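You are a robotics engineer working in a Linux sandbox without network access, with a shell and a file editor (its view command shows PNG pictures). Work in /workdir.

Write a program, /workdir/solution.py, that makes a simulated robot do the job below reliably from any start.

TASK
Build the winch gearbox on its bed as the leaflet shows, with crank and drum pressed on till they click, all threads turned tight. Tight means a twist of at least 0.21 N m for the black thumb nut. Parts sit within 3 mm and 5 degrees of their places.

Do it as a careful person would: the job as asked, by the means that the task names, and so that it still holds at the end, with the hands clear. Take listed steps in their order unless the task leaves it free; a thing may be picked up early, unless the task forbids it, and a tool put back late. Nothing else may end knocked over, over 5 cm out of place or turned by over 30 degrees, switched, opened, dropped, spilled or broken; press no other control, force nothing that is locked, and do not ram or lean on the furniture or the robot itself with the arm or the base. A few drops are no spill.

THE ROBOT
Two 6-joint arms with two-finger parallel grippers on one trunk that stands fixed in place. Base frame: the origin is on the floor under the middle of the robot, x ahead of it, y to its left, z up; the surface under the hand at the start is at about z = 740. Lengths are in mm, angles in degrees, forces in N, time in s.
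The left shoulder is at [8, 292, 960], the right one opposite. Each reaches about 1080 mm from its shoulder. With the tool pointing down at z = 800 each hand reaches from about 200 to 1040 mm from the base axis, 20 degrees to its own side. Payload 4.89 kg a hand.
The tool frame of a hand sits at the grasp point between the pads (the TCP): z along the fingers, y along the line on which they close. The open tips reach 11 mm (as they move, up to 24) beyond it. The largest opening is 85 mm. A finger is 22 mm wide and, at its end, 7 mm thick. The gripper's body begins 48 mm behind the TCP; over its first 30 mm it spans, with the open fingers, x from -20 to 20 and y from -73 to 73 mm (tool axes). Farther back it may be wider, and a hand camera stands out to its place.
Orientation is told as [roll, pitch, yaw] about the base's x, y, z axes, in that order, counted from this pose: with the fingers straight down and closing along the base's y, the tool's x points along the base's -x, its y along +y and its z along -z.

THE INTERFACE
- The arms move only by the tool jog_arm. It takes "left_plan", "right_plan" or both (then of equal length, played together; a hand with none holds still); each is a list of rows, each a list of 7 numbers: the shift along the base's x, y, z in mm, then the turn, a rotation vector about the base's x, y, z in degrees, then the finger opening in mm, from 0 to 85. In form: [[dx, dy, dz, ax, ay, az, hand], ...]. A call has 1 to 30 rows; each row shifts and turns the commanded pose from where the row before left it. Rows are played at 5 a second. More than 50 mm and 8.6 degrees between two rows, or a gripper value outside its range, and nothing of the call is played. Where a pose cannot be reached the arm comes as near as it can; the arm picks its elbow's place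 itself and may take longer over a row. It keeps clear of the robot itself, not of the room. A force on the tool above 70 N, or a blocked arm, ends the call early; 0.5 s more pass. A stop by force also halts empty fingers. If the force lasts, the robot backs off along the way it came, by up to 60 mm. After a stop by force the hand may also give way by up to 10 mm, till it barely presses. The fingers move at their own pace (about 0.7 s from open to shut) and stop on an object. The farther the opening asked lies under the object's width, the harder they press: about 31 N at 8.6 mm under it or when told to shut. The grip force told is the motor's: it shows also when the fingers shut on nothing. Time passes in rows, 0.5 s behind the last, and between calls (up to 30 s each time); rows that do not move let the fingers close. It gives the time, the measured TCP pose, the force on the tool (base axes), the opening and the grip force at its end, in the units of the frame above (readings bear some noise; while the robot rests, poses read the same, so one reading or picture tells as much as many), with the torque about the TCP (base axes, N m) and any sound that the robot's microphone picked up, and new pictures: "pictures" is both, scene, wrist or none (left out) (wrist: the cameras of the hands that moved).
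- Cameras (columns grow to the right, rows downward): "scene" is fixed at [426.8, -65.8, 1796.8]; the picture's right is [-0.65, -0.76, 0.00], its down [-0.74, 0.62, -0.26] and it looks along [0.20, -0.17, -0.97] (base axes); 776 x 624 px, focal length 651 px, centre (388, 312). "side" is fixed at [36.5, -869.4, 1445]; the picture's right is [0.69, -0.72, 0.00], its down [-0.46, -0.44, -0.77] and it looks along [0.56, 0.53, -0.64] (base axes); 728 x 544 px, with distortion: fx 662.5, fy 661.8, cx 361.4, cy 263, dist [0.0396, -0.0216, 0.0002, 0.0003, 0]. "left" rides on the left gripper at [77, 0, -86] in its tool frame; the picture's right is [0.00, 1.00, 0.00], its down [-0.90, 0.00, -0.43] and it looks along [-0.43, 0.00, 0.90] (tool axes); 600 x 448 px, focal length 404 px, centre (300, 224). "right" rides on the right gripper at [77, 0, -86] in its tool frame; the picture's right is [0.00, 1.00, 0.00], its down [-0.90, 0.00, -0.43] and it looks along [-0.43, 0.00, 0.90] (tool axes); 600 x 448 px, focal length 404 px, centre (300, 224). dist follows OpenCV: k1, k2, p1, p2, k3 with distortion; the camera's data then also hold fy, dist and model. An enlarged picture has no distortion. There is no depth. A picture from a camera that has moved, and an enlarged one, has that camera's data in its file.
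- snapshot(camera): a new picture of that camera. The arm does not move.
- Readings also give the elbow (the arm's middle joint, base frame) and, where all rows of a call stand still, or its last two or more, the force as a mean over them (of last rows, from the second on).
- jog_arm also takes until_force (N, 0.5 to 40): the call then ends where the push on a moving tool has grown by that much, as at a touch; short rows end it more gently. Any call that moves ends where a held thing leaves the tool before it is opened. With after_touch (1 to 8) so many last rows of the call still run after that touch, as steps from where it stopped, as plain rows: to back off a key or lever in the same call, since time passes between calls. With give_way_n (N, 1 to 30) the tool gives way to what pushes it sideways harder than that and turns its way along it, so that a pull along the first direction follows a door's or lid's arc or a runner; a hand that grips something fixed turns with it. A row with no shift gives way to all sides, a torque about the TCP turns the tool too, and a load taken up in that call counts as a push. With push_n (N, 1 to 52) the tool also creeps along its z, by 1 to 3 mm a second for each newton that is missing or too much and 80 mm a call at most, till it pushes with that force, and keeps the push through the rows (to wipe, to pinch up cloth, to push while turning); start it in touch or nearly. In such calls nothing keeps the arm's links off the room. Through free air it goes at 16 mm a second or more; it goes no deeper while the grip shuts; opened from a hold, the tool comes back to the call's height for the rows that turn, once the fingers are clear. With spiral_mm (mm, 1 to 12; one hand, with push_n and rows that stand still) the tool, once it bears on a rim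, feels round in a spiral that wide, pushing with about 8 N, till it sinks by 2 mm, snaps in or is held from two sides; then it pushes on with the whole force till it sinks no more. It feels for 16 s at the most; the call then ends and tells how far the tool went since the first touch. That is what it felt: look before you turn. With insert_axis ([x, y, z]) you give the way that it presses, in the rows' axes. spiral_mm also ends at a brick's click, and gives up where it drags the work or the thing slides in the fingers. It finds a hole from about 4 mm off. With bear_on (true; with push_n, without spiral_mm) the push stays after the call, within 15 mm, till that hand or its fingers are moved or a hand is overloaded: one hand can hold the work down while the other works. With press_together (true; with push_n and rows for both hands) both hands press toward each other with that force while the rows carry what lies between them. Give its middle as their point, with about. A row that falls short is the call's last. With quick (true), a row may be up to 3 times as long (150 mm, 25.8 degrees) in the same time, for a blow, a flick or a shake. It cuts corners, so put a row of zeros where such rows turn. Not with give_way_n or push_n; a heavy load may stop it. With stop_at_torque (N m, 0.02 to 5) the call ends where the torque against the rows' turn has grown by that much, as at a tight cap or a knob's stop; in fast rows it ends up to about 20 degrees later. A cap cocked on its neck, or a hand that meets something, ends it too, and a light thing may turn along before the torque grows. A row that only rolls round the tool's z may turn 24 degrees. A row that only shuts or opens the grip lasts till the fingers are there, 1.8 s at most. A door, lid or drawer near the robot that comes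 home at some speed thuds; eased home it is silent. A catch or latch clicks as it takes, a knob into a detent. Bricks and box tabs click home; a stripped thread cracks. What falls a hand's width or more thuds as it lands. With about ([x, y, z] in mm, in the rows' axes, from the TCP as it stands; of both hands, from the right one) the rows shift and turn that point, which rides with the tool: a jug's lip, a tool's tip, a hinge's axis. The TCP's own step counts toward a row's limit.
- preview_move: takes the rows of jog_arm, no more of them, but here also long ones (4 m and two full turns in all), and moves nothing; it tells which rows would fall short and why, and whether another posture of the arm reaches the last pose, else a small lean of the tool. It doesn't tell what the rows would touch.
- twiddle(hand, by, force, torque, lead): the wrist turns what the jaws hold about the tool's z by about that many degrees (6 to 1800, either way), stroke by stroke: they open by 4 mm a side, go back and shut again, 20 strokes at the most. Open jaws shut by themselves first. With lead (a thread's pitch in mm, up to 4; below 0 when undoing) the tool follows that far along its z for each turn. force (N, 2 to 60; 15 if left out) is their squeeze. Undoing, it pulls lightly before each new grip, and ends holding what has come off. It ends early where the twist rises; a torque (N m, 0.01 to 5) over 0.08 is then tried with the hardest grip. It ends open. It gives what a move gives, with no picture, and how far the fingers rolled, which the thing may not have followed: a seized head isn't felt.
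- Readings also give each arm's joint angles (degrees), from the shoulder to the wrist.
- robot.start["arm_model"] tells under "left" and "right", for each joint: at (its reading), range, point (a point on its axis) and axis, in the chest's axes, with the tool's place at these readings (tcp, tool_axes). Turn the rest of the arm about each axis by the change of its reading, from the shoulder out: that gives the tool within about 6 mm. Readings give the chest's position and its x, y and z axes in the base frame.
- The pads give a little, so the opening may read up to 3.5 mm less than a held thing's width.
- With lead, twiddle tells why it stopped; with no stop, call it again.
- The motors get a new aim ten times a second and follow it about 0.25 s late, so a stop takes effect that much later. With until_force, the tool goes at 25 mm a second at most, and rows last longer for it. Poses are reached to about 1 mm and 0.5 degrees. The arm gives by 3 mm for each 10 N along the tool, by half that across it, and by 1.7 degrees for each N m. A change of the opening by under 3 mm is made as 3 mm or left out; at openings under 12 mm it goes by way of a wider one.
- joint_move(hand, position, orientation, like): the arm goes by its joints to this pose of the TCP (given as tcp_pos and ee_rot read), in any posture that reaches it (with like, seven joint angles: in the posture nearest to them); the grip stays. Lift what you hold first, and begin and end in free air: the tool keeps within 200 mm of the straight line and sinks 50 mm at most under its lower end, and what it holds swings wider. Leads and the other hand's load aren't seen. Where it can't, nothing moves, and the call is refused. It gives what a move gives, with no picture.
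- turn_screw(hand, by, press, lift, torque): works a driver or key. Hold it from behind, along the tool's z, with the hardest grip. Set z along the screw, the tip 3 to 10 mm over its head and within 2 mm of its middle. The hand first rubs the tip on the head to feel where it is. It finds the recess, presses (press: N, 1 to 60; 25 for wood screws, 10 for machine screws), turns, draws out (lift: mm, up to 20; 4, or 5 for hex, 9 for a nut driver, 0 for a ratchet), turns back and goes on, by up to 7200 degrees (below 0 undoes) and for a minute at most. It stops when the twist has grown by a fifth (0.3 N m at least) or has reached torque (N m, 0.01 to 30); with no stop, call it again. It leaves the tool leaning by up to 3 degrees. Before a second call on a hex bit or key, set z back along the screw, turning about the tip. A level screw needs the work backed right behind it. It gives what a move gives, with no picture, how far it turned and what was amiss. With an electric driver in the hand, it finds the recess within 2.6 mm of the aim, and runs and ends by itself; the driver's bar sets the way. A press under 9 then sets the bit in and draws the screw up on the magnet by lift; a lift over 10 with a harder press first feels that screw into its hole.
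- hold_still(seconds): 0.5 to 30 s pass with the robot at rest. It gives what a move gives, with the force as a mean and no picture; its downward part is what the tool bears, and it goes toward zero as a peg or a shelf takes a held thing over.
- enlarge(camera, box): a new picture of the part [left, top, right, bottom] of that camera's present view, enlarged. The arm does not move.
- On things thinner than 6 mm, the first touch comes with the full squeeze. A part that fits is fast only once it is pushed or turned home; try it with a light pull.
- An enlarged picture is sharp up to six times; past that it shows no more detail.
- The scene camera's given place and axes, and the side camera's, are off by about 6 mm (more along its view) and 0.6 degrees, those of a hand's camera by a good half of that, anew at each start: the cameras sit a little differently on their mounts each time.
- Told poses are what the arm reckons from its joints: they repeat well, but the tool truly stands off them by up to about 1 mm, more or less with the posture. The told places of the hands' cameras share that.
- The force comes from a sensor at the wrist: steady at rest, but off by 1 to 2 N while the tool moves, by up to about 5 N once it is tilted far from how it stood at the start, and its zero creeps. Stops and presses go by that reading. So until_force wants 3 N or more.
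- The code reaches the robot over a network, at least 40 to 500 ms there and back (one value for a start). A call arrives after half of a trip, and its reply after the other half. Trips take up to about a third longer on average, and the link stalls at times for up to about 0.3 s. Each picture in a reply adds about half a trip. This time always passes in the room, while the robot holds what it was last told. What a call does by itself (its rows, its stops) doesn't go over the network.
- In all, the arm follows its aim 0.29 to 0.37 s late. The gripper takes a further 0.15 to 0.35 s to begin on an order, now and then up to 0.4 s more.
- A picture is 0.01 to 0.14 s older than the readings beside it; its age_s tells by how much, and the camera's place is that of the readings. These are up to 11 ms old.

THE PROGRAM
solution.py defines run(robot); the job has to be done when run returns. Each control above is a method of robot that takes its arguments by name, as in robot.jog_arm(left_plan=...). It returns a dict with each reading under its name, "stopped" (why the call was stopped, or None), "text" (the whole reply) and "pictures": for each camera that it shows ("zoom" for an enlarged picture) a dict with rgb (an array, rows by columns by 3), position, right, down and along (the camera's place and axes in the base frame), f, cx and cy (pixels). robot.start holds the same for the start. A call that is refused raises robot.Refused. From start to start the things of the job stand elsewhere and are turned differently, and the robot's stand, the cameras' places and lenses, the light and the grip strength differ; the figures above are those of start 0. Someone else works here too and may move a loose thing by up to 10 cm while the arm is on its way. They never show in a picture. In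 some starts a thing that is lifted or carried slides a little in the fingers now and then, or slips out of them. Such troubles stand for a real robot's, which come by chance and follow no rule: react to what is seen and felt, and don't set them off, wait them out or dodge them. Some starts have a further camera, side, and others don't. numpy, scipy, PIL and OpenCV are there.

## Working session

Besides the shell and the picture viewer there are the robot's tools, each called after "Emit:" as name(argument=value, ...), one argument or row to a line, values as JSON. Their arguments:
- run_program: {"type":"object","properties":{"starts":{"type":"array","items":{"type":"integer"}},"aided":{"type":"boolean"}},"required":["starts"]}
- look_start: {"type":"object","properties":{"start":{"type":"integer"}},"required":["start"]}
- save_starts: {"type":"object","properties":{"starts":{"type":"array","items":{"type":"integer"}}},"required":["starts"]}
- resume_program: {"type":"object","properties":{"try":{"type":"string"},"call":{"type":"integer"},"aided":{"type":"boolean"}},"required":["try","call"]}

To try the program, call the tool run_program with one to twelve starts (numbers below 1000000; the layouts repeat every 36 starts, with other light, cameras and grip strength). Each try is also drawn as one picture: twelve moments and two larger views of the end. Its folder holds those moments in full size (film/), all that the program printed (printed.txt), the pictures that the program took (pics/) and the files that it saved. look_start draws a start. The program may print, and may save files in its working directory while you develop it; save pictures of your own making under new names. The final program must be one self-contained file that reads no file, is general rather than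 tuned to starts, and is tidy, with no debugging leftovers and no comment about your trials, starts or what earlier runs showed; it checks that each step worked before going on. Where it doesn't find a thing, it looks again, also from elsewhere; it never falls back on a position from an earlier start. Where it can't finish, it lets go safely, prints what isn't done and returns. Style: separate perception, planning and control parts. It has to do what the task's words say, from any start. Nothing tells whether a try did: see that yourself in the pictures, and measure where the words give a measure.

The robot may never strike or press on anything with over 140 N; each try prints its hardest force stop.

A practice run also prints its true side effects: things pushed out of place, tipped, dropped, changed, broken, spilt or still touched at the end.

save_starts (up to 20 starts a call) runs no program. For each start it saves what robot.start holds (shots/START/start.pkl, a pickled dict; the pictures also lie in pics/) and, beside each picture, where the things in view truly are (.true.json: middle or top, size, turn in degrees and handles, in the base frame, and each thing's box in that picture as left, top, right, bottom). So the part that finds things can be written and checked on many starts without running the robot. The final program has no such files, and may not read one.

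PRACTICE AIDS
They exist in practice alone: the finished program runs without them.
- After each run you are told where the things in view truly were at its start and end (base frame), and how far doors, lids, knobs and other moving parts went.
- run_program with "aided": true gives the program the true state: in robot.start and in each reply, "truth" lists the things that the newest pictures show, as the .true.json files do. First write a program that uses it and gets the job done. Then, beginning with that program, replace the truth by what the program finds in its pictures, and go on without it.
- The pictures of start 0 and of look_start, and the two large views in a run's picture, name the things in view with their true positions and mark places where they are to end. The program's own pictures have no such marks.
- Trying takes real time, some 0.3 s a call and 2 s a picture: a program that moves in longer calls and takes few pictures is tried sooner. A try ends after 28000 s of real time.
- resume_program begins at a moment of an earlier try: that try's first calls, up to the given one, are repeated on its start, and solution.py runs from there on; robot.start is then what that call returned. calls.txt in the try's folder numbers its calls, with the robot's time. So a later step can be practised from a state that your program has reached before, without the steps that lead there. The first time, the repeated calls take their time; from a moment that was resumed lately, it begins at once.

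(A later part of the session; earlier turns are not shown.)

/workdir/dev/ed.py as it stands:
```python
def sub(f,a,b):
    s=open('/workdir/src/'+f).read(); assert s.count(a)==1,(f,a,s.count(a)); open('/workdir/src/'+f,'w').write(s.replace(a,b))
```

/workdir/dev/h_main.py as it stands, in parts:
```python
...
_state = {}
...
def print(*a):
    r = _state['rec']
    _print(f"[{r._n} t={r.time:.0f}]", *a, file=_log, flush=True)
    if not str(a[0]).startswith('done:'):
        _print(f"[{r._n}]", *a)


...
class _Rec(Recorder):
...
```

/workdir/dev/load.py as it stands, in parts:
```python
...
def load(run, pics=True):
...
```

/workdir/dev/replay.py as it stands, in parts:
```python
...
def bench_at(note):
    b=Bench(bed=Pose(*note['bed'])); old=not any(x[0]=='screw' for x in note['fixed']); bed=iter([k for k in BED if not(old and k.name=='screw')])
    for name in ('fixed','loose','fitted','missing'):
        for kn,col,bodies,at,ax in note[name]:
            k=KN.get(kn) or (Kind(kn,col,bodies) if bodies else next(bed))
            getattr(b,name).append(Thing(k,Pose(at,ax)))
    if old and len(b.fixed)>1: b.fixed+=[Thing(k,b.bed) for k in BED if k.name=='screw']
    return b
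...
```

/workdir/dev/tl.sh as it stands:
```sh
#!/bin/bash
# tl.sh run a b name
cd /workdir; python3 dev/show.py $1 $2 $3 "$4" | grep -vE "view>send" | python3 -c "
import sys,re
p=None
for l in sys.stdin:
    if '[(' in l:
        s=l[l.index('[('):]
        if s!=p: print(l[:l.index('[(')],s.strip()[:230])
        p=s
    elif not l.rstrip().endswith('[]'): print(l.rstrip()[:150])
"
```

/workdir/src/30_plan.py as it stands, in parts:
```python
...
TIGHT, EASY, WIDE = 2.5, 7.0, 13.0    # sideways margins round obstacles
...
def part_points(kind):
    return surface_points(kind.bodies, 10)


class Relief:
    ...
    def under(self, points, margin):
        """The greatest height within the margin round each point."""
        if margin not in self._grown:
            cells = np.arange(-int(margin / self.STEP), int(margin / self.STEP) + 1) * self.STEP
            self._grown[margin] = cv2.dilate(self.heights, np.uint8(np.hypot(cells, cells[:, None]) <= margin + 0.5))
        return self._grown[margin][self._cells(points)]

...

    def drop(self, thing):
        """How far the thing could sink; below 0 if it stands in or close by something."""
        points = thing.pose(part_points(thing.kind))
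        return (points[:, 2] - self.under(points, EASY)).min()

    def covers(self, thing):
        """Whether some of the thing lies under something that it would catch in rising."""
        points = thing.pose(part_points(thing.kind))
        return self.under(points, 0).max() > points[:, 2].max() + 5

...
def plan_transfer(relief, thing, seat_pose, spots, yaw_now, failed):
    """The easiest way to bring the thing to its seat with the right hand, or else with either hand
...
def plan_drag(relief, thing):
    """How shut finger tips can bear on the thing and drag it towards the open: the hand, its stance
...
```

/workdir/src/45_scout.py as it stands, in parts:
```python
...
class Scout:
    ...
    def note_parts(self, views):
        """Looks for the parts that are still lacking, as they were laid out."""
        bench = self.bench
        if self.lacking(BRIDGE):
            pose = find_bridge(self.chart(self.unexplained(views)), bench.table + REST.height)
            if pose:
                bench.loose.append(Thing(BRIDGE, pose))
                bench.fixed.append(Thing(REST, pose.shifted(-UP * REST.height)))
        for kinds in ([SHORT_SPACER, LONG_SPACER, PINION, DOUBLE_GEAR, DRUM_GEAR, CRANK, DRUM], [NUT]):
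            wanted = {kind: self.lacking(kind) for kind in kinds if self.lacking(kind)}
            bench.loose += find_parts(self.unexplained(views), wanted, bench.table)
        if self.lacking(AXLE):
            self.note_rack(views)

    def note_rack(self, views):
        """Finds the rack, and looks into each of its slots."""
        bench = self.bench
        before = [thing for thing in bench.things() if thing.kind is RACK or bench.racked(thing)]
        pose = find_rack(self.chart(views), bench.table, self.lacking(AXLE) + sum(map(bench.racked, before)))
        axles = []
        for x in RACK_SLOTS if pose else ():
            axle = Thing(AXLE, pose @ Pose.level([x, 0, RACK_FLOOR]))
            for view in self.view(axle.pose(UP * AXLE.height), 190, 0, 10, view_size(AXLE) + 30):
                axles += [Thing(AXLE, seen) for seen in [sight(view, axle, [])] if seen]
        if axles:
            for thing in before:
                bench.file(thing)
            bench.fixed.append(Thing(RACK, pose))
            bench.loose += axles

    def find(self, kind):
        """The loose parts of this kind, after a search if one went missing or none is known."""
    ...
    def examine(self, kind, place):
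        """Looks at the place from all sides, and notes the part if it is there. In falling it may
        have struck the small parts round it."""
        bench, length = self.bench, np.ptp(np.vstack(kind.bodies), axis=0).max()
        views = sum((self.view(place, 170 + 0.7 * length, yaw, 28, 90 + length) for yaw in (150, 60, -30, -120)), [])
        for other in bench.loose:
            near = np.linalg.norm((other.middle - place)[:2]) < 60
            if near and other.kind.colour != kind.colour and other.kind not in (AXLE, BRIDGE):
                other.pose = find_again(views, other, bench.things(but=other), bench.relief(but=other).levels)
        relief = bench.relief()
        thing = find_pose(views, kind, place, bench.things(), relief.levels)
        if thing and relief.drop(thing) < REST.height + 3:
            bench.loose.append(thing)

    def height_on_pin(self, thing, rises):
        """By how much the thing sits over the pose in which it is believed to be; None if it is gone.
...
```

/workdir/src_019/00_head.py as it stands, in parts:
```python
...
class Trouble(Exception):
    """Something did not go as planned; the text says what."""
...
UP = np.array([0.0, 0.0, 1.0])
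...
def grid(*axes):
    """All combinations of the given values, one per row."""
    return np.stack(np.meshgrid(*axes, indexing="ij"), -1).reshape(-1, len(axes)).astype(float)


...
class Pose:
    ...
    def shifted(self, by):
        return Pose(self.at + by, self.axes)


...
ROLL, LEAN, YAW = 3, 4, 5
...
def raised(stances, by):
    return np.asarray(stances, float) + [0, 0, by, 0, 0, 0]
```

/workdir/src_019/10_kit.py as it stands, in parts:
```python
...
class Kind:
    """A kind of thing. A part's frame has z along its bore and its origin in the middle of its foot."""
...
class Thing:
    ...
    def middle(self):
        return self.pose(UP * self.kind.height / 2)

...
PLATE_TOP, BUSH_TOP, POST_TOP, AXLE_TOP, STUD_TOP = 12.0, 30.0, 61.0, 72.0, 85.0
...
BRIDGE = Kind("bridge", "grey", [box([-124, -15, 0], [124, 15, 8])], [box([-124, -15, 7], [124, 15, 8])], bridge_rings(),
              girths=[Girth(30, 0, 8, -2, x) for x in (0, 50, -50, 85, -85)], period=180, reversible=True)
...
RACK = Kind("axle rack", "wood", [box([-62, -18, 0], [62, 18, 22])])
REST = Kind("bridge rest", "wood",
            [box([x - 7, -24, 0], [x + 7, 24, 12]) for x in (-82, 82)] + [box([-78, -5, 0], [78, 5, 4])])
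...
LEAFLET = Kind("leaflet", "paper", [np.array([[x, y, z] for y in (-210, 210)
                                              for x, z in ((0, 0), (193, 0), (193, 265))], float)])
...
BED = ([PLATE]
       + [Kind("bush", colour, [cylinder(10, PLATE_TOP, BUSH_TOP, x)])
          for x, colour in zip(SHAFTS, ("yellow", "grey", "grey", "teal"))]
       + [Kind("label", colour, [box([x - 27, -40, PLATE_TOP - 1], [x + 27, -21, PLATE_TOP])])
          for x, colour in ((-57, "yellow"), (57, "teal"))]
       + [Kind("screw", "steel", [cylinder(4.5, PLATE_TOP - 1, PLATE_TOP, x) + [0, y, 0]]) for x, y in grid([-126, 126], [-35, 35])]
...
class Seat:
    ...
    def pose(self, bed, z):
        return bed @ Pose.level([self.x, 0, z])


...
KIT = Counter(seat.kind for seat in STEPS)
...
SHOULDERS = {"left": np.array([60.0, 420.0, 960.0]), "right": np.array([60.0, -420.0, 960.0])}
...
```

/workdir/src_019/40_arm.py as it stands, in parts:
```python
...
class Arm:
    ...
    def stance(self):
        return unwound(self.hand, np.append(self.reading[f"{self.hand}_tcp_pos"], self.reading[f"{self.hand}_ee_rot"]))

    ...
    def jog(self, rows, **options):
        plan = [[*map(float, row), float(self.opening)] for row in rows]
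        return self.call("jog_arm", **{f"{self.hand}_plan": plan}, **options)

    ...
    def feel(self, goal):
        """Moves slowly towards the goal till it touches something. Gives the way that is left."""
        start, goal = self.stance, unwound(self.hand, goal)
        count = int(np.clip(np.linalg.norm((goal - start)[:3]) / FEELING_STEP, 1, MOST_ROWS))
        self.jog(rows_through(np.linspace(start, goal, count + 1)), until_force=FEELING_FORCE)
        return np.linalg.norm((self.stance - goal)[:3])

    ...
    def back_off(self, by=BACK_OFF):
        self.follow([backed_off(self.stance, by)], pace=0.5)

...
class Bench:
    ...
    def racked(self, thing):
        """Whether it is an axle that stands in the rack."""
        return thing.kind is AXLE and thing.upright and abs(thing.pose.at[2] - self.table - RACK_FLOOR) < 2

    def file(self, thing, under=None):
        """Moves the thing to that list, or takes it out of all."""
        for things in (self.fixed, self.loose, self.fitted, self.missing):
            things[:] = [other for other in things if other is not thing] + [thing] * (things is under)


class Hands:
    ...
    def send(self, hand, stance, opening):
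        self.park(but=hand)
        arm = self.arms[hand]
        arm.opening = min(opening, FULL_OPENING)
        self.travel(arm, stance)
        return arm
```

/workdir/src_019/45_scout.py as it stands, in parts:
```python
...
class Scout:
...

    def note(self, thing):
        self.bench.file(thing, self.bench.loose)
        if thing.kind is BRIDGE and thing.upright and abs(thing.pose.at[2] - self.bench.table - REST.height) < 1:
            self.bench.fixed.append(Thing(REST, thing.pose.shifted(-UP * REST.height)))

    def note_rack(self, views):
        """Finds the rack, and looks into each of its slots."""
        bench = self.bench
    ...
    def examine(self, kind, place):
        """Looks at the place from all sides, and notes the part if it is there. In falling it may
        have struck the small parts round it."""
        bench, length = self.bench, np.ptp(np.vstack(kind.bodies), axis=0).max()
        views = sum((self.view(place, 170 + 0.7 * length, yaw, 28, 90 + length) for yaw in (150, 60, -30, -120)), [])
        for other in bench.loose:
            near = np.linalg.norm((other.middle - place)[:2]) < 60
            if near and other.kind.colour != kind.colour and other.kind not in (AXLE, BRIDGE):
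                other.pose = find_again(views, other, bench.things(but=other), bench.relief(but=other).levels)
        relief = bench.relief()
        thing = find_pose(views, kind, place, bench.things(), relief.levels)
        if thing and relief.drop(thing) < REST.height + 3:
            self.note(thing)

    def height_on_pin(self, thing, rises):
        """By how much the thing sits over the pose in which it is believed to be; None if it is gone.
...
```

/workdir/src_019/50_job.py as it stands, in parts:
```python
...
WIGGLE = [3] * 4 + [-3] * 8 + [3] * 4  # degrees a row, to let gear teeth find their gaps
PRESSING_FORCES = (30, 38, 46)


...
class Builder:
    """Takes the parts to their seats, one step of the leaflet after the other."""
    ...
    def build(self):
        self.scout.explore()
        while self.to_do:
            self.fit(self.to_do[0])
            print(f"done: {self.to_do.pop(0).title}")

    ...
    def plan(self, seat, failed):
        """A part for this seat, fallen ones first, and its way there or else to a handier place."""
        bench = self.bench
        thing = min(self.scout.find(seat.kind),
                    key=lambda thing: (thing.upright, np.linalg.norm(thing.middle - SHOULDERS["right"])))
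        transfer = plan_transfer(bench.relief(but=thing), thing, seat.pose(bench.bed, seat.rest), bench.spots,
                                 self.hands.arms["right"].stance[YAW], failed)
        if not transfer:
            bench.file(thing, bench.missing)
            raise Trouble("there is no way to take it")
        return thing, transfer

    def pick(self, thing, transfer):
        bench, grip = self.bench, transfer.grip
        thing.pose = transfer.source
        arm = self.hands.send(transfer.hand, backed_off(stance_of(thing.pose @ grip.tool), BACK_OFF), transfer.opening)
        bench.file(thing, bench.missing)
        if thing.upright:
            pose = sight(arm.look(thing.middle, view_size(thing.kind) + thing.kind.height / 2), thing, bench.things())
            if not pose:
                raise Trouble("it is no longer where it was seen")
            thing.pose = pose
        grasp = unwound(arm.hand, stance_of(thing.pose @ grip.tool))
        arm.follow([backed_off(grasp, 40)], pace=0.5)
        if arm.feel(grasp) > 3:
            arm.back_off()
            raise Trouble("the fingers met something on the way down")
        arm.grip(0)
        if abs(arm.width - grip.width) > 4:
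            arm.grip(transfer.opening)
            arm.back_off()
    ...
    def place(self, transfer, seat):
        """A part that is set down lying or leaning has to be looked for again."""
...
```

View /workdir/dev/t.png

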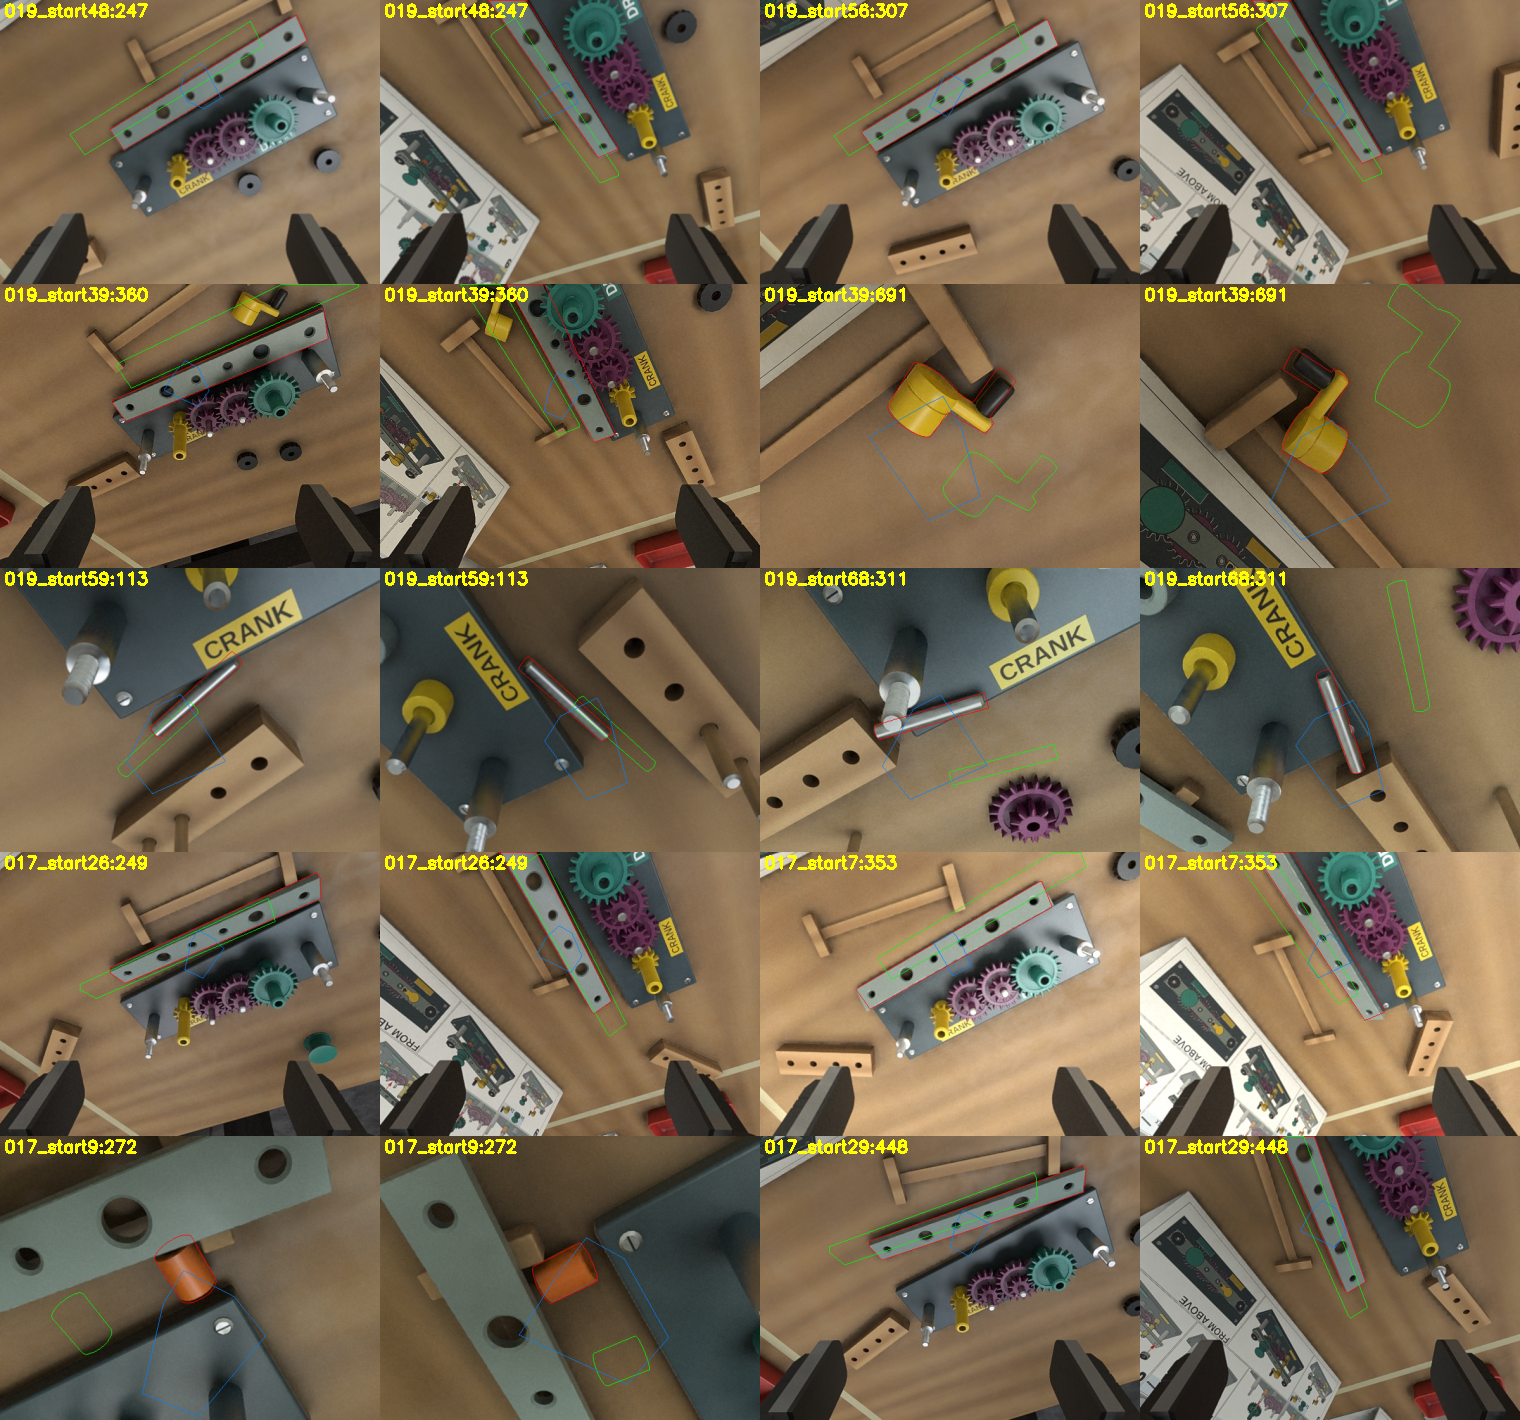

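```bash
cd /workdir/dev; python3 - <<'E'
from ed import sub
S='45_scout.py'
sub(S,'''            if pose:
                bench.loose.append(Thing(BRIDGE, pose))
                bench.fixed.append(Thing(REST, pose.shifted(-UP * REST.height)))
''','''            if pose:
                self.note(Thing(BRIDGE, pose))
''')
sub(S,'''    def note_rack(self, views):''','''    def note(self, thing):
        """A bridge that seems to float lies on its rest."""
        if thing.kind is BRIDGE and thing.upright and self.bench.relief().drop(thing, 0) > REST.height - 3:
            self.bench.fixed.append(Thing(REST, thing.pose.shifted(-UP * REST.height)))
        self.bench.loose.append(thing)

    def note_rack(self, views):''')
sub(S,'''            bench.loose.append(thing)

    def height''','''            self.note(thing)

    def height''')
sub(S,'''near = np.linalg.norm((other.middle - place)[:2]) < 60''','''near = np.linalg.norm((other.middle - place)[:2]) < 45 + length / 2''')
P='30_plan.py'
sub(P,'''    def drop(self, thing):
        """How far the thing could sink; below 0 if it stands in or close by something."""
        points = thing.pose(part_points(thing.kind))
        return (points[:, 2] - self.under(points, EASY)).min()''','''    def drop(self, thing, margin=EASY):
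        """How far the thing could sink; below 0 if it stands in or close by something."""
        points = thing.pose(part_points(thing.kind))
        return (points[:, 2] - self.under(points, margin)).min()''')
J='50_job.py'
sub(J,'''        """A part for this seat, fallen ones first, and its way there or else to a handier place."""
        bench = self.bench
        thing = min(self.scout.find(seat.kind),
                    key=lambda thing: (thing.upright, np.linalg.norm(thing.middle - SHOULDERS["right"])))
        transfer = plan_transfer(bench.relief(but=thing), thing, seat.pose(bench.bed, seat.rest), bench.spots,
                                 self.hands.arms["right"].stance[YAW], failed)
        if not transfer:
            bench.file(thing, bench.missing)
            raise Trouble("there is no way to take it")
        return thing, transfer
''','''        """A part for this seat, fallen ones first, and its way there or else to a handier place.
        One that lies awkwardly is dragged into the open first."""
        bench = self.bench
        for dragged in range(3):
            thing = min(self.scout.find(seat.kind),
                        key=lambda thing: (thing.upright, np.linalg.norm(thing.middle - SHOULDERS["right"])))
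            relief = bench.relief(but=thing)
            movable = thing.pose.at[2] < bench.table + BUSH_TOP - 2 and not bench.racked(thing) or not thing.upright
            misses = sum(np.linalg.norm(stance[:3] - thing.middle) < 60 for stance in failed)
            if dragged or not movable or (misses < 3 and not relief.covers(thing)):
                transfer = plan_transfer(relief, thing, seat.pose(bench.bed, seat.rest), bench.spots,
                                         self.hands.arms["right"].stance[YAW], failed)
                if transfer:
                    return thing, transfer
            bench.file(thing, bench.missing)
            if movable:
                failed.clear()
                self.drag(thing, plan_drag(relief, thing))
        raise Trouble("there is no way to take it")

    def drag(self, thing, plan):
        if plan:
            hand, touch, shift = plan
            arm = self.hands.send(hand, raised(touch, 30), 0)
            arm.feel(raised(touch, -5))
            arm.jog([[*shift / 12, 0, 0, 0]] * 12, push_n=DRAG_FORCE, insert_axis=[0, 0, -1])
            arm.back_off()
            thing.pose = thing.pose.shifted(shift)
''')
sub(J,'''PRESSING_FORCES = (30, 38, 46)
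''','''PRESSING_FORCES, DRAG_FORCE = (30, 38, 46), 6
''')
E
cat > mkres.py <<'E'
"""mkres.py RUN:CALL ... [steps=N]  -> dev/h_res.py, a harness that resumes with the bench as it was known at that call"""
from replay import *
import base64, zlib
states={}; steps=1
for a in sys.argv[1:]:
    if a.startswith('steps='): steps=int(a[6:]); continue
    run,n=a.split(':'); n=int(n); R=load(run,False)
    assert R[n][1]!='enlarge',a
    note=dict(R[n+1][4]); lens={}
    for h in('left','right'):
        p=dict(R[0][3]['pictures'][h]); p['rgb']=None; lens[h]=p
    start={k:v for k,v in R[0][3].items() if k.endswith(('tcp_pos','ee_rot'))}
    b=bench_at(R[70][4]); spots=grid(b.bed.at[0]+np.arange(-300,300,12),b.bed.at[1]+np.arange(-450,330,12),[b.table])
    states[round(R[n][3]['time_s'],1),round(R[n][3]['right_tcp_pos'][0])]=(a,note,lens,start)
    print(a,R[n][3]['time_s'],note['stack'],note['to_do'],note['held'])
blob=base64.b64encode(zlib.compress(pickle.dumps(states))).decode()
src=open('h_main.py').read()
src+=f'''

import base64 as _b64, zlib as _zlib
_STATES = _pickle.loads(_zlib.decompress(_b64.b64decode("{blob}")))
_STEPS = {steps}
''' + '''

class _Resumed:
    def __init__(self, rec, lens, start):
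        self.rec, self.Refused = rec, rec.Refused
        self.start = dict(rec.start, **start, pictures={h: dict(p, rgb=np.zeros((448, 600, 3), np.uint8)) for h, p in lens.items()})

    def __getattr__(self, name):
        return getattr(self.rec, name)


def run(robot):
    rec = _state['rec'] = _Rec(robot)
    name, note, lens, start = _STATES[min(_STATES, key=lambda k: abs(k[0] - robot.start['time_s']) / 20 + abs(k[1] - robot.start['right_tcp_pos'][0]))]
    print(name)
    builder = Builder(_Resumed(rec, lens, start))
    b, bed = builder.bench, iter(BED)
    KN = {k.name: k for k in list(KIT) + [RACK, REST, LEAFLET]}
    b.bed = Pose(*note['bed'])
    for l in ('fixed', 'loose', 'fitted', 'missing'):
        for kn, col, bodies, at, ax in note[l]:
            getattr(b, l).append(Thing(KN.get(kn) or (Kind(kn, col, bodies) if bodies else next(bed)), Pose(at, ax)))
    b.spots = grid(b.bed.at[0] + np.arange(-220, 300, 12), b.bed.at[1] + np.arange(-450, 330, 12), [b.table])
    for h, arm in builder.hands.arms.items():
        a = note['arms'][h]
        arm.reading, arm.mount, arm.gains, arm.opening = robot.start, Pose(a[0], a[1]), a[2], a[3]
    builder.to_do = builder.to_do[-note['to_do']:][:_STEPS]
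    builder.scout.explore = lambda: None
    _drag = builder.drag
    def drag(thing, *plan):
        print('drag', thing.kind.name, thing.middle.round(), round(thing.tilt))
        _drag(thing, *plan)
    builder.drag = drag
    try:
        builder.build()
    except Exception:
        print(_tb.format_exc()[-500:])
    print(f"end, {len(builder.to_do)} to do")
'''
open('h_res.py','w').write(src)
E
python3 mkres.py 019_start48:246 019_start56:306 019_start50:400 019_start59:112 019_start39:359 017_start26:248 017_start7:352 017_start9:271; cd ..; ./mk.sh dev/h_res.py
```

```text
019_start48:246 598.5 ['build', 'fit', 'plan', 'find', 'examine', '<genexpr>', 'view', 'look'] 5 None
019_start56:306 812.2 ['build', 'fit', 'plan', 'find', 'examine', '<genexpr>', 'view', 'look'] 5 None
019_start50:400 992.6 ['build', 'fit', 'plan', 'find', 'examine', '<genexpr>', 'view', 'look'] 5 None
019_start59:112 283.5 ['build', 'fit', 'plan', 'find', 'examine', '<genexpr>', 'view', 'look'] 14 None
019_start39:359 886.1 ['build', 'fit', 'plan', 'find', 'examine', '<genexpr>', 'view', 'look'] 5 None
017_start26:248 556.6 ['build', 'fit', 'plan', 'find', 'examine', '<genexpr>', 'view', 'look'] 5 None
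017_start7:352 810.9 ['build', 'fit', 'plan', 'find', 'examine', '<genexpr>', 'view', 'look'] 5 None
017_start9:271 617.2 ['build', 'fit', 'plan', 'find', 'examine', '<genexpr>', 'view', 'look'] 10 None
```

Emit:
resume_program(
  try="019_start48",
  call=246,
  aided=true,
)

```text
start 48: the program ran to its end; ended at 737 s after 51 calls; force stops 0; side effects: none; picture: runs/021_start48/film.png
truly, at the start (base frame, mm): steel axle middle [840.0, 77.0, 775.0], turned -97.0 degrees; steel axle middle [836.0, 47.0, 775.0], turned -97.0 degrees; steel axle middle [833.0, 17.0, 775.0], turned -97.0 degrees; steel axle middle [829.0, -13.0, 775.0], turned -97.0 degrees; short spacer middle [723.0, -461.0, 745.0], turned -110.0 degrees; long spacer middle [1038.0, -621.0, 750.0], turned 7.0 degrees; crank pinion middle [794.0, -83.0, 767.0], turned -131.0 degrees; double gear middle [909.0, -27.0, 749.0], turned 81.0 degrees; double gear middle [1042.0, -98.0, 749.0], turned -128.0 degrees; drum gear middle [675.0, -86.0, 757.0], turned -87.0 degrees; bearing bridge middle [1000.0, -298.0, 756.0], turned -94.0 degrees; black thumb nut middle [811.0, -254.0, 747.0], turned 14.0 degrees; black thumb nut middle [790.0, -352.0, 747.0], turned -165.0 degrees; hand crank middle [924.0, -554.0, 760.0], turned -81.0 degrees; string drum middle [775.0, -628.0, 754.0], turned -13.0 degrees
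truly, at the end (base frame, mm): steel axle middle [882.0, -307.0, 782.0], turned -85.0 degrees; steel axle middle [882.0, -269.0, 782.0], turned -94.0 degrees; steel axle middle [882.0, -231.0, 782.0], turned -87.0 degrees; steel axle middle [882.0, -193.0, 782.0], turned -90.0 degrees; short spacer middle [882.0, -269.0, 775.0], turned -118.0 degrees; long spacer middle [882.0, -307.0, 780.0], turned 83.0 degrees; crank pinion middle [882.0, -192.0, 798.0], turned 144.0 degrees; double gear middle [882.0, -231.0, 779.0], turned 119.0 degrees; double gear middle [883.0, -269.0, 789.0], turned -119.0 degrees; drum gear middle [882.0, -307.0, 807.0], turned -97.0 degrees; bearing bridge middle [883.0, -250.0, 805.0], turned -90.0 degrees; black thumb nut middle [811.0, -254.0, 747.0], turned 14.0 degrees; black thumb nut middle [790.0, -352.0, 747.0], turned -165.0 degrees; hand crank middle [924.0, -554.0, 760.0], turned -81.0 degrees; string drum middle [775.0, -628.0, 754.0], turned -13.0 degrees; bridge rest middle [1000.0, -298.0, 746.0], turned -94.0 degrees
[0] 019_start48:246
[12] drag bridge [ 946. -262.  744.] 0
[51] end, 0 to do
```

Emit:
resume_program(
  try="019_start59",
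  call=112,
  aided=true,
)

```text
start 59: the program ran to its end; ended at 482 s after 63 calls; force stops 0; side effects: none; picture: runs/022_start59/film.png
truly, at the start (base frame, mm): steel axle middle [609.0, -83.0, 775.0], turned -74.0 degrees; steel axle middle [617.0, -112.0, 775.0], turned -74.0 degrees; steel axle middle [625.0, -141.0, 775.0], turned -74.0 degrees; steel axle middle [633.0, -170.0, 775.0], turned -74.0 degrees; short spacer middle [700.0, -428.0, 745.0], turned 73.0 degrees; long spacer middle [905.0, -443.0, 750.0], turned 81.0 degrees; crank pinion middle [872.0, 41.0, 767.0], turned 3.0 degrees; double gear middle [507.0, -97.0, 749.0], turned 69.0 degrees; double gear middle [865.0, -38.0, 749.0], turned 146.0 degrees; drum gear middle [719.0, 93.0, 757.0], turned 67.0 degrees; bearing bridge middle [820.0, -364.0, 756.0], turned -93.0 degrees; black thumb nut middle [890.0, -587.0, 747.0], turned 145.0 degrees; black thumb nut middle [566.0, -235.0, 747.0], turned -2.0 degrees; hand crank middle [581.0, -436.0, 760.0], turned 132.0 degrees; string drum middle [604.0, -310.0, 754.0], turned -131.0 degrees; red thumb nut middle [817.0, 310.0, 855.0], turned -90.0 degrees
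truly, at the end (base frame, mm): steel axle middle [609.0, -83.0, 775.0], turned -75.0 degrees; steel axle middle [615.0, -112.0, 775.0], turned -73.0 degrees; steel axle middle [732.0, -231.0, 782.0], turned -28.0 degrees; steel axle middle [732.0, -193.0, 782.0], turned 49.0 degrees; short spacer middle [700.0, -428.0, 745.0], turned 73.0 degrees; long spacer middle [905.0, -443.0, 750.0], turned 81.0 degrees; crank pinion middle [872.0, 41.0, 767.0], turned 3.0 degrees; double gear middle [507.0, -97.0, 749.0], turned 69.0 degrees; double gear middle [865.0, -38.0, 749.0], turned 146.0 degrees; drum gear middle [719.0, 93.0, 757.0], turned 67.0 degrees; bearing bridge middle [820.0, -364.0, 756.0], turned -93.0 degrees; black thumb nut middle [890.0, -587.0, 747.0], turned 145.0 degrees; black thumb nut middle [566.0, -235.0, 747.0], turned -2.0 degrees; hand crank middle [581.0, -436.0, 760.0], turned 132.0 degrees; string drum middle [604.0, -310.0, 754.0], turned -131.0 degrees; bridge rest middle [820.0, -364.0, 746.0], turned -93.0 degrees
[0] 019_start59:112
[12] drag axle [ 677. -153.  744.] 90
[63] end, 0 to do
```

```bash
cd /workdir; dev/tl.sh 021_start48 10 51 "bearing" | cut -c1-190 | head -24;  dev/tl.sh 022_start59 10 63 "steel" | cut -c1-250 | head -14
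```

```text
10 mine><genexpr>>view>look  [([945.0, -262.0, 744.0], -89.0, 180)]
13 r an>drag>drag>send>travel 15r[28 24 -194 8 -8 -30]0  -> 952.1 -251.8 804.1 | -0 20 -150 w 0.0 F -1 -0 0
14 r plan>drag>drag>feel 11r[-0 0 -35 -0 -0 -0]0 until_=8.0 -> 951.8 -252.0 774.1 | 0 20 -150 w 0.0 F -1 -0 1 row 11: touch; the commanded pose now li
15 r plan>drag>drag 12r[19 46 0 0 0 0]0 push_n=6 -> 971.7 -207.0 774.1 | 0 20 -150 w 0.0 F -2 -3 6
16 r plan>drag>drag>back_off 7r[-22 -13 70 0 0 0]0  -> 948.9 -219.2 840.5 | 0 20 -150 w 0.0 F -1 -1 -0
17 r plan>drag>drag>back_off 4r[0 -0 4 -0 -0 -0]0  -> 949.9 -219.4 844.4 | 0 20 -150 w 0.0 F -1 -0 -0
19 find><genexpr>>view>look  [([964.0, -218.0, 744.0], -89.0, 180)]
30 r pick>send>travel 11r[30 -32 -157 -1 0 46]52  -> 965.1 -275.8 841.4 | -0 8 -89 w 52.2 F -1 -0 1
32 r pick 5r[1 4 -35 -0 -0 0]52  -> 966.3 -272.3 807.1 | 0 7 -89 w 52.2 F -1 -0 -0
33 r pick>feel 13r[-1 6 -40 0 0 -0]52 until_=8.0 -> 964.8 -265.5 766.8 | 0 7 -89 w 52.2 F -1 -0 1
34 r pick>grip 1r[0 0 0 0 0 0]0  -> 965.0 -265.6 766.4 | -0 8 -89 w 30.0 F -1 -0 0
35 r place>lower>travel 21r[-102 -185 95 0 -0 -0]0  -> 863.3 -450.0 861.8 | -0 7 -89 w 30.0 F -1 -1 -1
36 r place>lower>travel 21r[-117 183 -81 0 -0 -1]0  -> 746.3 -268.0 780.8 | 0 8 -89 w 30.0 F -1 -0 -1
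37 r place>lower>feel 6r[0 0 -19 -0 0 -1]0 until_=8.0 -> 746.5 -267.9 766.5 | -0 8 -90 w 30.0 F -2 -0 2 row 6: touch; the commanded pose now lies on t
38 r place>release>grip 1r[0 0 0 0 0 0]40  -> 746.5 -268.0 766.5 | -0 8 -90 w 40.3 F -1 -1 0
39 r place>release>back_off 7r[0 -10 74 0 0 0]40  -> 747.1 -277.0 840.8 | -0 8 -90 w 40.3 F -0 -0 -0
40 r pick>send>travel 5r[-1 57 -1 -7 -0 -0]52  -> 746.2 -219.9 839.6 | 0 -0 -90 w 52.5 F -0 -1 0
41 pick>look  [([747.0, -220.0, 744.0], -90.0, 180)]
42 r pick 5r[1 -0 -35 0 0 -0]52  -> 746.9 -220.2 804.2 | 0 0 -90 w 52.5 F -0 -0 0
43 r pick>feel 13r[1 0 -40 -0 0 0]52 until_=8.0 -> 747.2 -220.2 763.8 | 0 -0 -90 w 52.5 F -0 -0 0
44 r pick>grip 1r[0 0 0 0 0 0]0  -> 747.2 -220.2 763.9 | 0 -0 -90 w 30.0 F -0 -1 1
45 r place>lower>travel 16r[135 -30 99 -0 0 0]0  -> 882.9 -249.9 862.7 | 0 -0 -90 w 30.0 F -0 -0 -1
46 r place>lower>feel 14r[-0 -0 -43 0 0 0]0 until_=8.0 -> 882.6 -250.1 824.8 | 0 -0 -90 w 30.0 F -0 -1 1 row 14: touch; the commanded pose now lies on
47 r place>release>grip 1r[0 0 0 0 0 0]40  -> 882.6 -250.1 824.8 | 0 -0 -90 w 40.0 F -0 -1 0
10 mine><genexpr>>view>look  [([609.0, -83.0, 775.0], -75.0, 0), ([617.0, -112.0, 775.0], -75.0, 0), ([676.0, -153.0, 744.0], 15.0, 90), ([732.0, -193.0, 782.0], 49.0, 0)]
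13 r an>drag>drag>send>travel 23r[-3 9 -75 11 6 120]0  -> 672.2 -141.2 800.8 | 0 0 -0 w 0.0 F -0 -1 0
14 r plan>drag>drag>feel 11r[1 0 -34 -0 0 0]0 until_=8.0 -> 674.1 -141.1 771.8 | -0 0 0 w 0.0 F -1 -0 1 row 11: touch; the commanded pose now lies on 
15 r plan>drag>drag 12r[-13 32 0 0 0 0]0 push_n=6 -> 661.0 -108.8 772.0 | -0 0 0 w 0.0 F 0 -2 4
16 r plan>drag>drag>back_off 7r[0 1 75 0 0 0]0  -> 659.7 -108.3 844.4 | -0 0 0 w 0.0 F -0 1 -0
17 r plan>drag>drag>back_off 4r[1 0 3 0 -0 -0]0  -> 661.0 -108.0 846.7 | -0 0 0 w 0.0 F -0 0 -0
19 find><genexpr>>view>look  [([609.0, -83.0, 775.0], -75.0, 0), ([617.0, -112.0, 775.0], -75.0, 0), ([664.0, -121.0, 744.0], 15.0, 90), ([732.0, -193.0, 782.0], 49.0, 0)]
30 r pick>send>travel 17r[-2 3 -17 3 1 112]18  -> 665.3 -116.6 860.3 | -0 -11 -8 w 18.3 F -0 -1 0
31 r pick>send>travel 17r[-2 3 -17 -2 2 112]18  -> 663.5 -113.1 843.0 | -0 -8 104 w 18.3 F -0 0 1
32 r pick 5r[-2 3 -35 -0 0 0]18  -> 661.3 -109.6 807.9 | -0 -8 105 w 18.3 F 0 -0 1
33 r pick>feel 13r[-1 5 -40 -0 0 -0]18 until_=8.0 -> 660.2 -104.3 767.7 | 0 -8 105 w 18.3 F -0 0 1
34 r pick>grip 1r[0 0 0 0 0 0]0  -> 660.1 -104.4 767.6 | 0 -8 105 w 8.1 F -0 0 0
35 r place>lower>travel 18r[12 68 14 0 -0 15]0  -> 671.9 -36.7 781.4 | 0 -8 120 w 8.1 F -0 0 0
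36 r place>lower>feel 6r[0 0 -19 0 0 0]0 until_=8.0 -> 672.1 -36.5 767.6 | 0 -8 120 w 8.1 F -0 0 2 row 6: touch; the commanded pose now lies on the ro
```

Emit:
resume_program(
  try="019_start50",
  call=400,
  aided=true,
)

```text
start 50: the program ran to its end; ended at 1243 s after 93 calls; force stops 0; side effects: none; picture: runs/023_start50/film.png
truly, at the start (base frame, mm): steel axle middle [751.0, -48.0, 775.0], turned -115.0 degrees; steel axle middle [739.0, -75.0, 775.0], turned -115.0 degrees; steel axle middle [726.0, -103.0, 775.0], turned -115.0 degrees; steel axle middle [713.0, -130.0, 775.0], turned -115.0 degrees; short spacer middle [1012.0, -333.0, 745.0], turned -107.0 degrees; long spacer middle [1074.0, -541.0, 750.0], turned -94.0 degrees; crank pinion middle [717.0, -266.0, 767.0], turned -25.0 degrees; double gear middle [591.0, 23.0, 749.0], turned -80.0 degrees; double gear middle [989.0, -105.0, 749.0], turned -136.0 degrees; drum gear middle [1021.0, 120.0, 757.0], turned -114.0 degrees; bearing bridge middle [950.0, -301.0, 756.0], turned -83.0 degrees; black thumb nut middle [800.0, -485.0, 747.0], turned -12.0 degrees; black thumb nut middle [677.0, -454.0, 747.0], turned -36.0 degrees; hand crank middle [687.0, -532.0, 760.0], turned -24.0 degrees; string drum middle [870.0, -449.0, 754.0], turned 160.0 degrees; axle block middle [732.0, -89.0, 751.0], turned -115.0 degrees
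truly, at the end (base frame, mm): steel axle middle [832.0, -307.0, 782.0], turned -123.0 degrees; steel axle middle [832.0, -268.0, 782.0], turned 56.0 degrees; steel axle middle [832.0, -231.0, 782.0], turned -123.0 degrees; steel axle middle [832.0, -193.0, 782.0], turned -122.0 degrees; short spacer middle [832.0, -269.0, 775.0], turned -84.0 degrees; long spacer middle [832.0, -307.0, 780.0], turned 36.0 degrees; crank pinion middle [832.0, -193.0, 797.0], turned 50.0 degrees; double gear middle [832.0, -230.0, 779.0], turned -89.0 degrees; double gear middle [832.0, -268.0, 789.0], turned -51.0 degrees; drum gear middle [833.0, -307.0, 807.0], turned -125.0 degrees; bearing bridge middle [832.0, -250.0, 805.0], turned -90.0 degrees; black thumb nut middle [800.0, -485.0, 747.0], turned -12.0 degrees; black thumb nut middle [677.0, -454.0, 747.0], turned -36.0 degrees; hand crank middle [687.0, -532.0, 760.0], turned -24.0 degrees; string drum middle [870.0, -449.0, 754.0], turned 160.0 degrees; bridge rest middle [949.0, -301.0, 746.0], turned -80.0 degrees
[0] 019_start50:400
[14] bridge: it is no longer where it was seen
[29] bridge: it is no longer where it was seen
[43] bridge: it is no longer where it was seen
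[55] drag bridge [ 949. -237.  756.] 0
[93] end, 0 to do
```

Emit:
resume_program(
  try="019_start39",
  call=359,
  aided=true,
)

```text
start 39: the program ran to its end; ended at 1200 s after 114 calls; force stops 0; side effects: none; picture: runs/024_start39/film.png
truly, at the start (base frame, mm): steel axle middle [492.0, 18.0, 775.0], turned -88.0 degrees; steel axle middle [493.0, -12.0, 775.0], turned -88.0 degrees; steel axle middle [493.0, -42.0, 775.0], turned -88.0 degrees; steel axle middle [494.0, -72.0, 775.0], turned -88.0 degrees; short spacer middle [592.0, -622.0, 745.0], turned -163.0 degrees; long spacer middle [685.0, -399.0, 750.0], turned 100.0 degrees; crank pinion middle [307.0, -28.0, 767.0], turned 54.0 degrees; double gear middle [583.0, -48.0, 749.0], turned -6.0 degrees; double gear middle [607.0, 51.0, 749.0], turned -72.0 degrees; drum gear middle [706.0, 35.0, 757.0], turned -23.0 degrees; bearing bridge middle [651.0, -248.0, 756.0], turned -87.0 degrees; black thumb nut middle [398.0, -297.0, 747.0], turned 1.0 degrees; black thumb nut middle [412.0, -235.0, 747.0], turned 24.0 degrees; hand crank middle [592.0, -302.0, 760.0], turned -99.0 degrees; string drum middle [533.0, -503.0, 754.0], turned 141.0 degrees; red thumb nut middle [617.0, 310.0, 855.0], turned -90.0 degrees
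truly, at the end (base frame, mm): steel axle middle [532.0, -307.0, 782.0], turned -89.0 degrees; steel axle middle [532.0, -269.0, 782.0], turned -89.0 degrees; steel axle middle [532.0, -231.0, 782.0], turned -88.0 degrees; steel axle middle [532.0, -193.0, 782.0], turned -87.0 degrees; short spacer middle [532.0, -269.0, 775.0], turned -127.0 degrees; long spacer middle [532.0, -307.0, 780.0], turned 102.0 degrees; crank pinion middle [532.0, -192.0, 797.0], turned 110.0 degrees; double gear middle [532.0, -231.0, 779.0], turned -85.0 degrees; double gear middle [532.0, -269.0, 789.0], turned -75.0 degrees; drum gear middle [532.0, -307.0, 807.0], turned -23.0 degrees; bearing bridge middle [532.0, -250.0, 805.0], turned -90.0 degrees; black thumb nut middle [398.0, -297.0, 747.0], turned 1.0 degrees; black thumb nut middle [412.0, -235.0, 747.0], turned 25.0 degrees; hand crank middle [631.0, -324.0, 750.0], turned -152.0 degrees; string drum middle [533.0, -503.0, 754.0], turned 141.0 degrees; bridge rest middle [651.0, -249.0, 746.0], turned -87.0 degrees
[0] 019_start39:359
[12] drag bridge [ 571. -257.  756.] 0
[28] drag bridge [ 583. -250.  744.] 0
[44] drag bridge [ 584. -246.  744.] 0
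[48] bridge: there is no way to take it
[60] drag bridge [ 584. -243.  744.] 0
[76] drag bridge [ 588. -228.  744.] 0
[114] end, 0 to do
```

Emit:
resume_program(
  try="017_start26",
  call=248,
  aided=true,
)

```text
start 26: the program ran to its end; ended at 737 s after 71 calls; force stops 0; side effects: none; picture: runs/025_start26/film.png
truly, at the start (base frame, mm): steel axle middle [722.0, 72.0, 775.0], turned -58.0 degrees; steel axle middle [738.0, 47.0, 775.0], turned -58.0 degrees; steel axle middle [754.0, 21.0, 775.0], turned -58.0 degrees; steel axle middle [770.0, -4.0, 775.0], turned -58.0 degrees; short spacer middle [759.0, -462.0, 745.0], turned 13.0 degrees; long spacer middle [637.0, -161.0, 750.0], turned 70.0 degrees; crank pinion middle [636.0, 78.0, 767.0], turned -116.0 degrees; double gear middle [533.0, -114.0, 749.0], turned 127.0 degrees; double gear middle [890.0, -39.0, 749.0], turned -2.0 degrees; drum gear middle [922.0, 117.0, 757.0], turned 21.0 degrees; bearing bridge middle [827.0, -282.0, 756.0], turned -89.0 degrees; black thumb nut middle [842.0, -464.0, 747.0], turned 104.0 degrees; black thumb nut middle [699.0, -448.0, 747.0], turned 5.0 degrees; hand crank middle [1025.0, -444.0, 760.0], turned 87.0 degrees; string drum middle [553.0, -326.0, 754.0], turned 74.0 degrees; axle block middle [746.0, 34.0, 751.0], turned -58.0 degrees
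truly, at the end (base frame, mm): steel axle middle [732.0, -307.0, 782.0], turned -51.0 degrees; steel axle middle [732.0, -269.0, 782.0], turned -65.0 degrees; steel axle middle [732.0, -193.0, 782.0], turned -56.0 degrees; steel axle middle [732.0, -231.0, 782.0], turned -56.0 degrees; short spacer middle [732.0, -269.0, 775.0], turned 25.0 degrees; long spacer middle [732.0, -307.0, 780.0], turned 76.0 degrees; crank pinion middle [732.0, -193.0, 798.0], turned -111.0 degrees; double gear middle [732.0, -231.0, 779.0], turned 132.0 degrees; double gear middle [732.0, -269.0, 789.0], turned 0.0 degrees; drum gear middle [732.0, -307.0, 808.0], turned 30.0 degrees; bearing bridge middle [732.0, -250.0, 805.0], turned -90.0 degrees; black thumb nut middle [842.0, -464.0, 747.0], turned 104.0 degrees; black thumb nut middle [699.0, -448.0, 747.0], turned 5.0 degrees; hand crank middle [1025.0, -444.0, 760.0], turned 87.0 degrees; string drum middle [553.0, -326.0, 754.0], turned 74.0 degrees; bridge rest middle [843.0, -285.0, 746.0], turned -97.0 degrees
[0] 017_start26:248
[12] drag bridge [ 800. -264.  750.] 26
[46] bridge: stopped in row 6 (right hand): the held thing left the tool; the commanded pose is now the measured one
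[71] end, 0 to do
```

Emit:
resume_program(
  try="017_start7",
  call=352,
  aided=true,
)

```text
start 7: the program ran to its end; ended at 988 s after 68 calls; force stops 0; side effects: none; picture: runs/026_start7/film.png
truly, at the start (base frame, mm): steel axle middle [865.0, 22.0, 775.0], turned -123.0 degrees; steel axle middle [848.0, -3.0, 775.0], turned -123.0 degrees; steel axle middle [832.0, -29.0, 775.0], turned -123.0 degrees; steel axle middle [816.0, -54.0, 775.0], turned -123.0 degrees; short spacer middle [920.0, -551.0, 745.0], turned -113.0 degrees; long spacer middle [745.0, -371.0, 750.0], turned 6.0 degrees; crank pinion middle [733.0, -143.0, 767.0], turned 159.0 degrees; double gear middle [645.0, -4.0, 749.0], turned 1.0 degrees; double gear middle [738.0, -211.0, 749.0], turned 2.0 degrees; drum gear middle [964.0, 38.0, 757.0], turned 65.0 degrees; bearing bridge middle [963.0, -192.0, 756.0], turned -102.0 degrees; black thumb nut middle [729.0, -461.0, 747.0], turned 107.0 degrees; black thumb nut middle [874.0, -445.0, 747.0], turned -70.0 degrees; hand crank middle [1046.0, -507.0, 760.0], turned -154.0 degrees; string drum middle [856.0, -514.0, 754.0], turned -123.0 degrees; axle block middle [840.0, -16.0, 751.0], turned -123.0 degrees
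truly, at the end (base frame, mm): steel axle middle [832.0, -307.0, 782.0], turned -124.0 degrees; steel axle middle [832.0, -269.0, 782.0], turned -123.0 degrees; steel axle middle [832.0, -231.0, 782.0], turned -122.0 degrees; steel axle middle [832.0, -192.0, 782.0], turned -122.0 degrees; short spacer middle [832.0, -269.0, 775.0], turned -131.0 degrees; long spacer middle [832.0, -307.0, 780.0], turned 24.0 degrees; crank pinion middle [832.0, -193.0, 798.0], turned 104.0 degrees; double gear middle [832.0, -231.0, 779.0], turned 26.0 degrees; double gear middle [833.0, -269.0, 789.0], turned -53.0 degrees; drum gear middle [832.0, -307.0, 808.0], turned 108.0 degrees; bearing bridge middle [833.0, -250.0, 805.0], turned -90.0 degrees; black thumb nut middle [729.0, -461.0, 747.0], turned 107.0 degrees; black thumb nut middle [874.0, -445.0, 747.0], turned -70.0 degrees; hand crank middle [1046.0, -507.0, 760.0], turned -154.0 degrees; string drum middle [856.0, -514.0, 754.0], turned -123.0 degrees; bridge rest middle [963.0, -192.0, 746.0], turned -102.0 degrees
[0] 017_start7:352
[12] drag bridge [ 890. -234.  751.] 28
[29] drag bridge [ 901. -221.  744.] 0
[68] end, 0 to do
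```

Emit:
resume_program(
  try="017_start9",
  call=271,
  aided=true,
)

```text
start 9: the program ran to its end; ended at 873 s after 101 calls; force stops 0; side effects: none; picture: runs/027_start9/film.png
truly, at the start (base frame, mm): steel axle middle [863.0, 16.0, 775.0], turned -104.0 degrees; steel axle middle [856.0, -13.0, 775.0], turned -104.0 degrees; steel axle middle [849.0, -42.0, 775.0], turned -104.0 degrees; steel axle middle [842.0, -71.0, 775.0], turned -104.0 degrees; short spacer middle [722.0, -313.0, 745.0], turned -74.0 degrees; long spacer middle [1005.0, -458.0, 750.0], turned -105.0 degrees; crank pinion middle [746.0, 32.0, 767.0], turned 100.0 degrees; double gear middle [729.0, 127.0, 749.0], turned 40.0 degrees; double gear middle [946.0, -127.0, 749.0], turned -156.0 degrees; drum gear middle [681.0, -98.0, 757.0], turned -107.0 degrees; bearing bridge middle [934.0, -311.0, 756.0], turned -99.0 degrees; black thumb nut middle [742.0, -365.0, 747.0], turned 60.0 degrees; black thumb nut middle [797.0, -513.0, 747.0], turned -13.0 degrees; hand crank middle [889.0, -560.0, 760.0], turned -35.0 degrees; string drum middle [731.0, -175.0, 754.0], turned -12.0 degrees; red thumb nut middle [917.0, 310.0, 855.0], turned -90.0 degrees
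truly, at the end (base frame, mm): steel axle middle [832.0, -307.0, 782.0], turned -102.0 degrees; steel axle middle [832.0, -269.0, 782.0], turned -105.0 degrees; steel axle middle [832.0, -231.0, 782.0], turned -54.0 degrees; steel axle middle [832.0, -192.0, 782.0], turned -150.0 degrees; short spacer middle [832.0, -269.0, 775.0], turned -79.0 degrees; long spacer middle [832.0, -307.0, 780.0], turned -164.0 degrees; crank pinion middle [746.0, 32.0, 767.0], turned 100.0 degrees; double gear middle [729.0, 127.0, 749.0], turned 40.0 degrees; double gear middle [946.0, -127.0, 749.0], turned -156.0 degrees; drum gear middle [681.0, -98.0, 757.0], turned -107.0 degrees; bearing bridge middle [935.0, -311.0, 756.0], turned -99.0 degrees; black thumb nut middle [742.0, -365.0, 747.0], turned 60.0 degrees; black thumb nut middle [797.0, -513.0, 747.0], turned -13.0 degrees; hand crank middle [889.0, -560.0, 760.0], turned -35.0 degrees; string drum middle [731.0, -175.0, 754.0], turned -12.0 degrees; bridge rest middle [934.0, -311.0, 746.0], turned -99.0 degrees
[0] 017_start9:271
[12] drag long spacer [ 894. -374.  748.] 90
[29] drag long spacer [ 894. -369.  748.] 90
[101] end, 0 to do
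```

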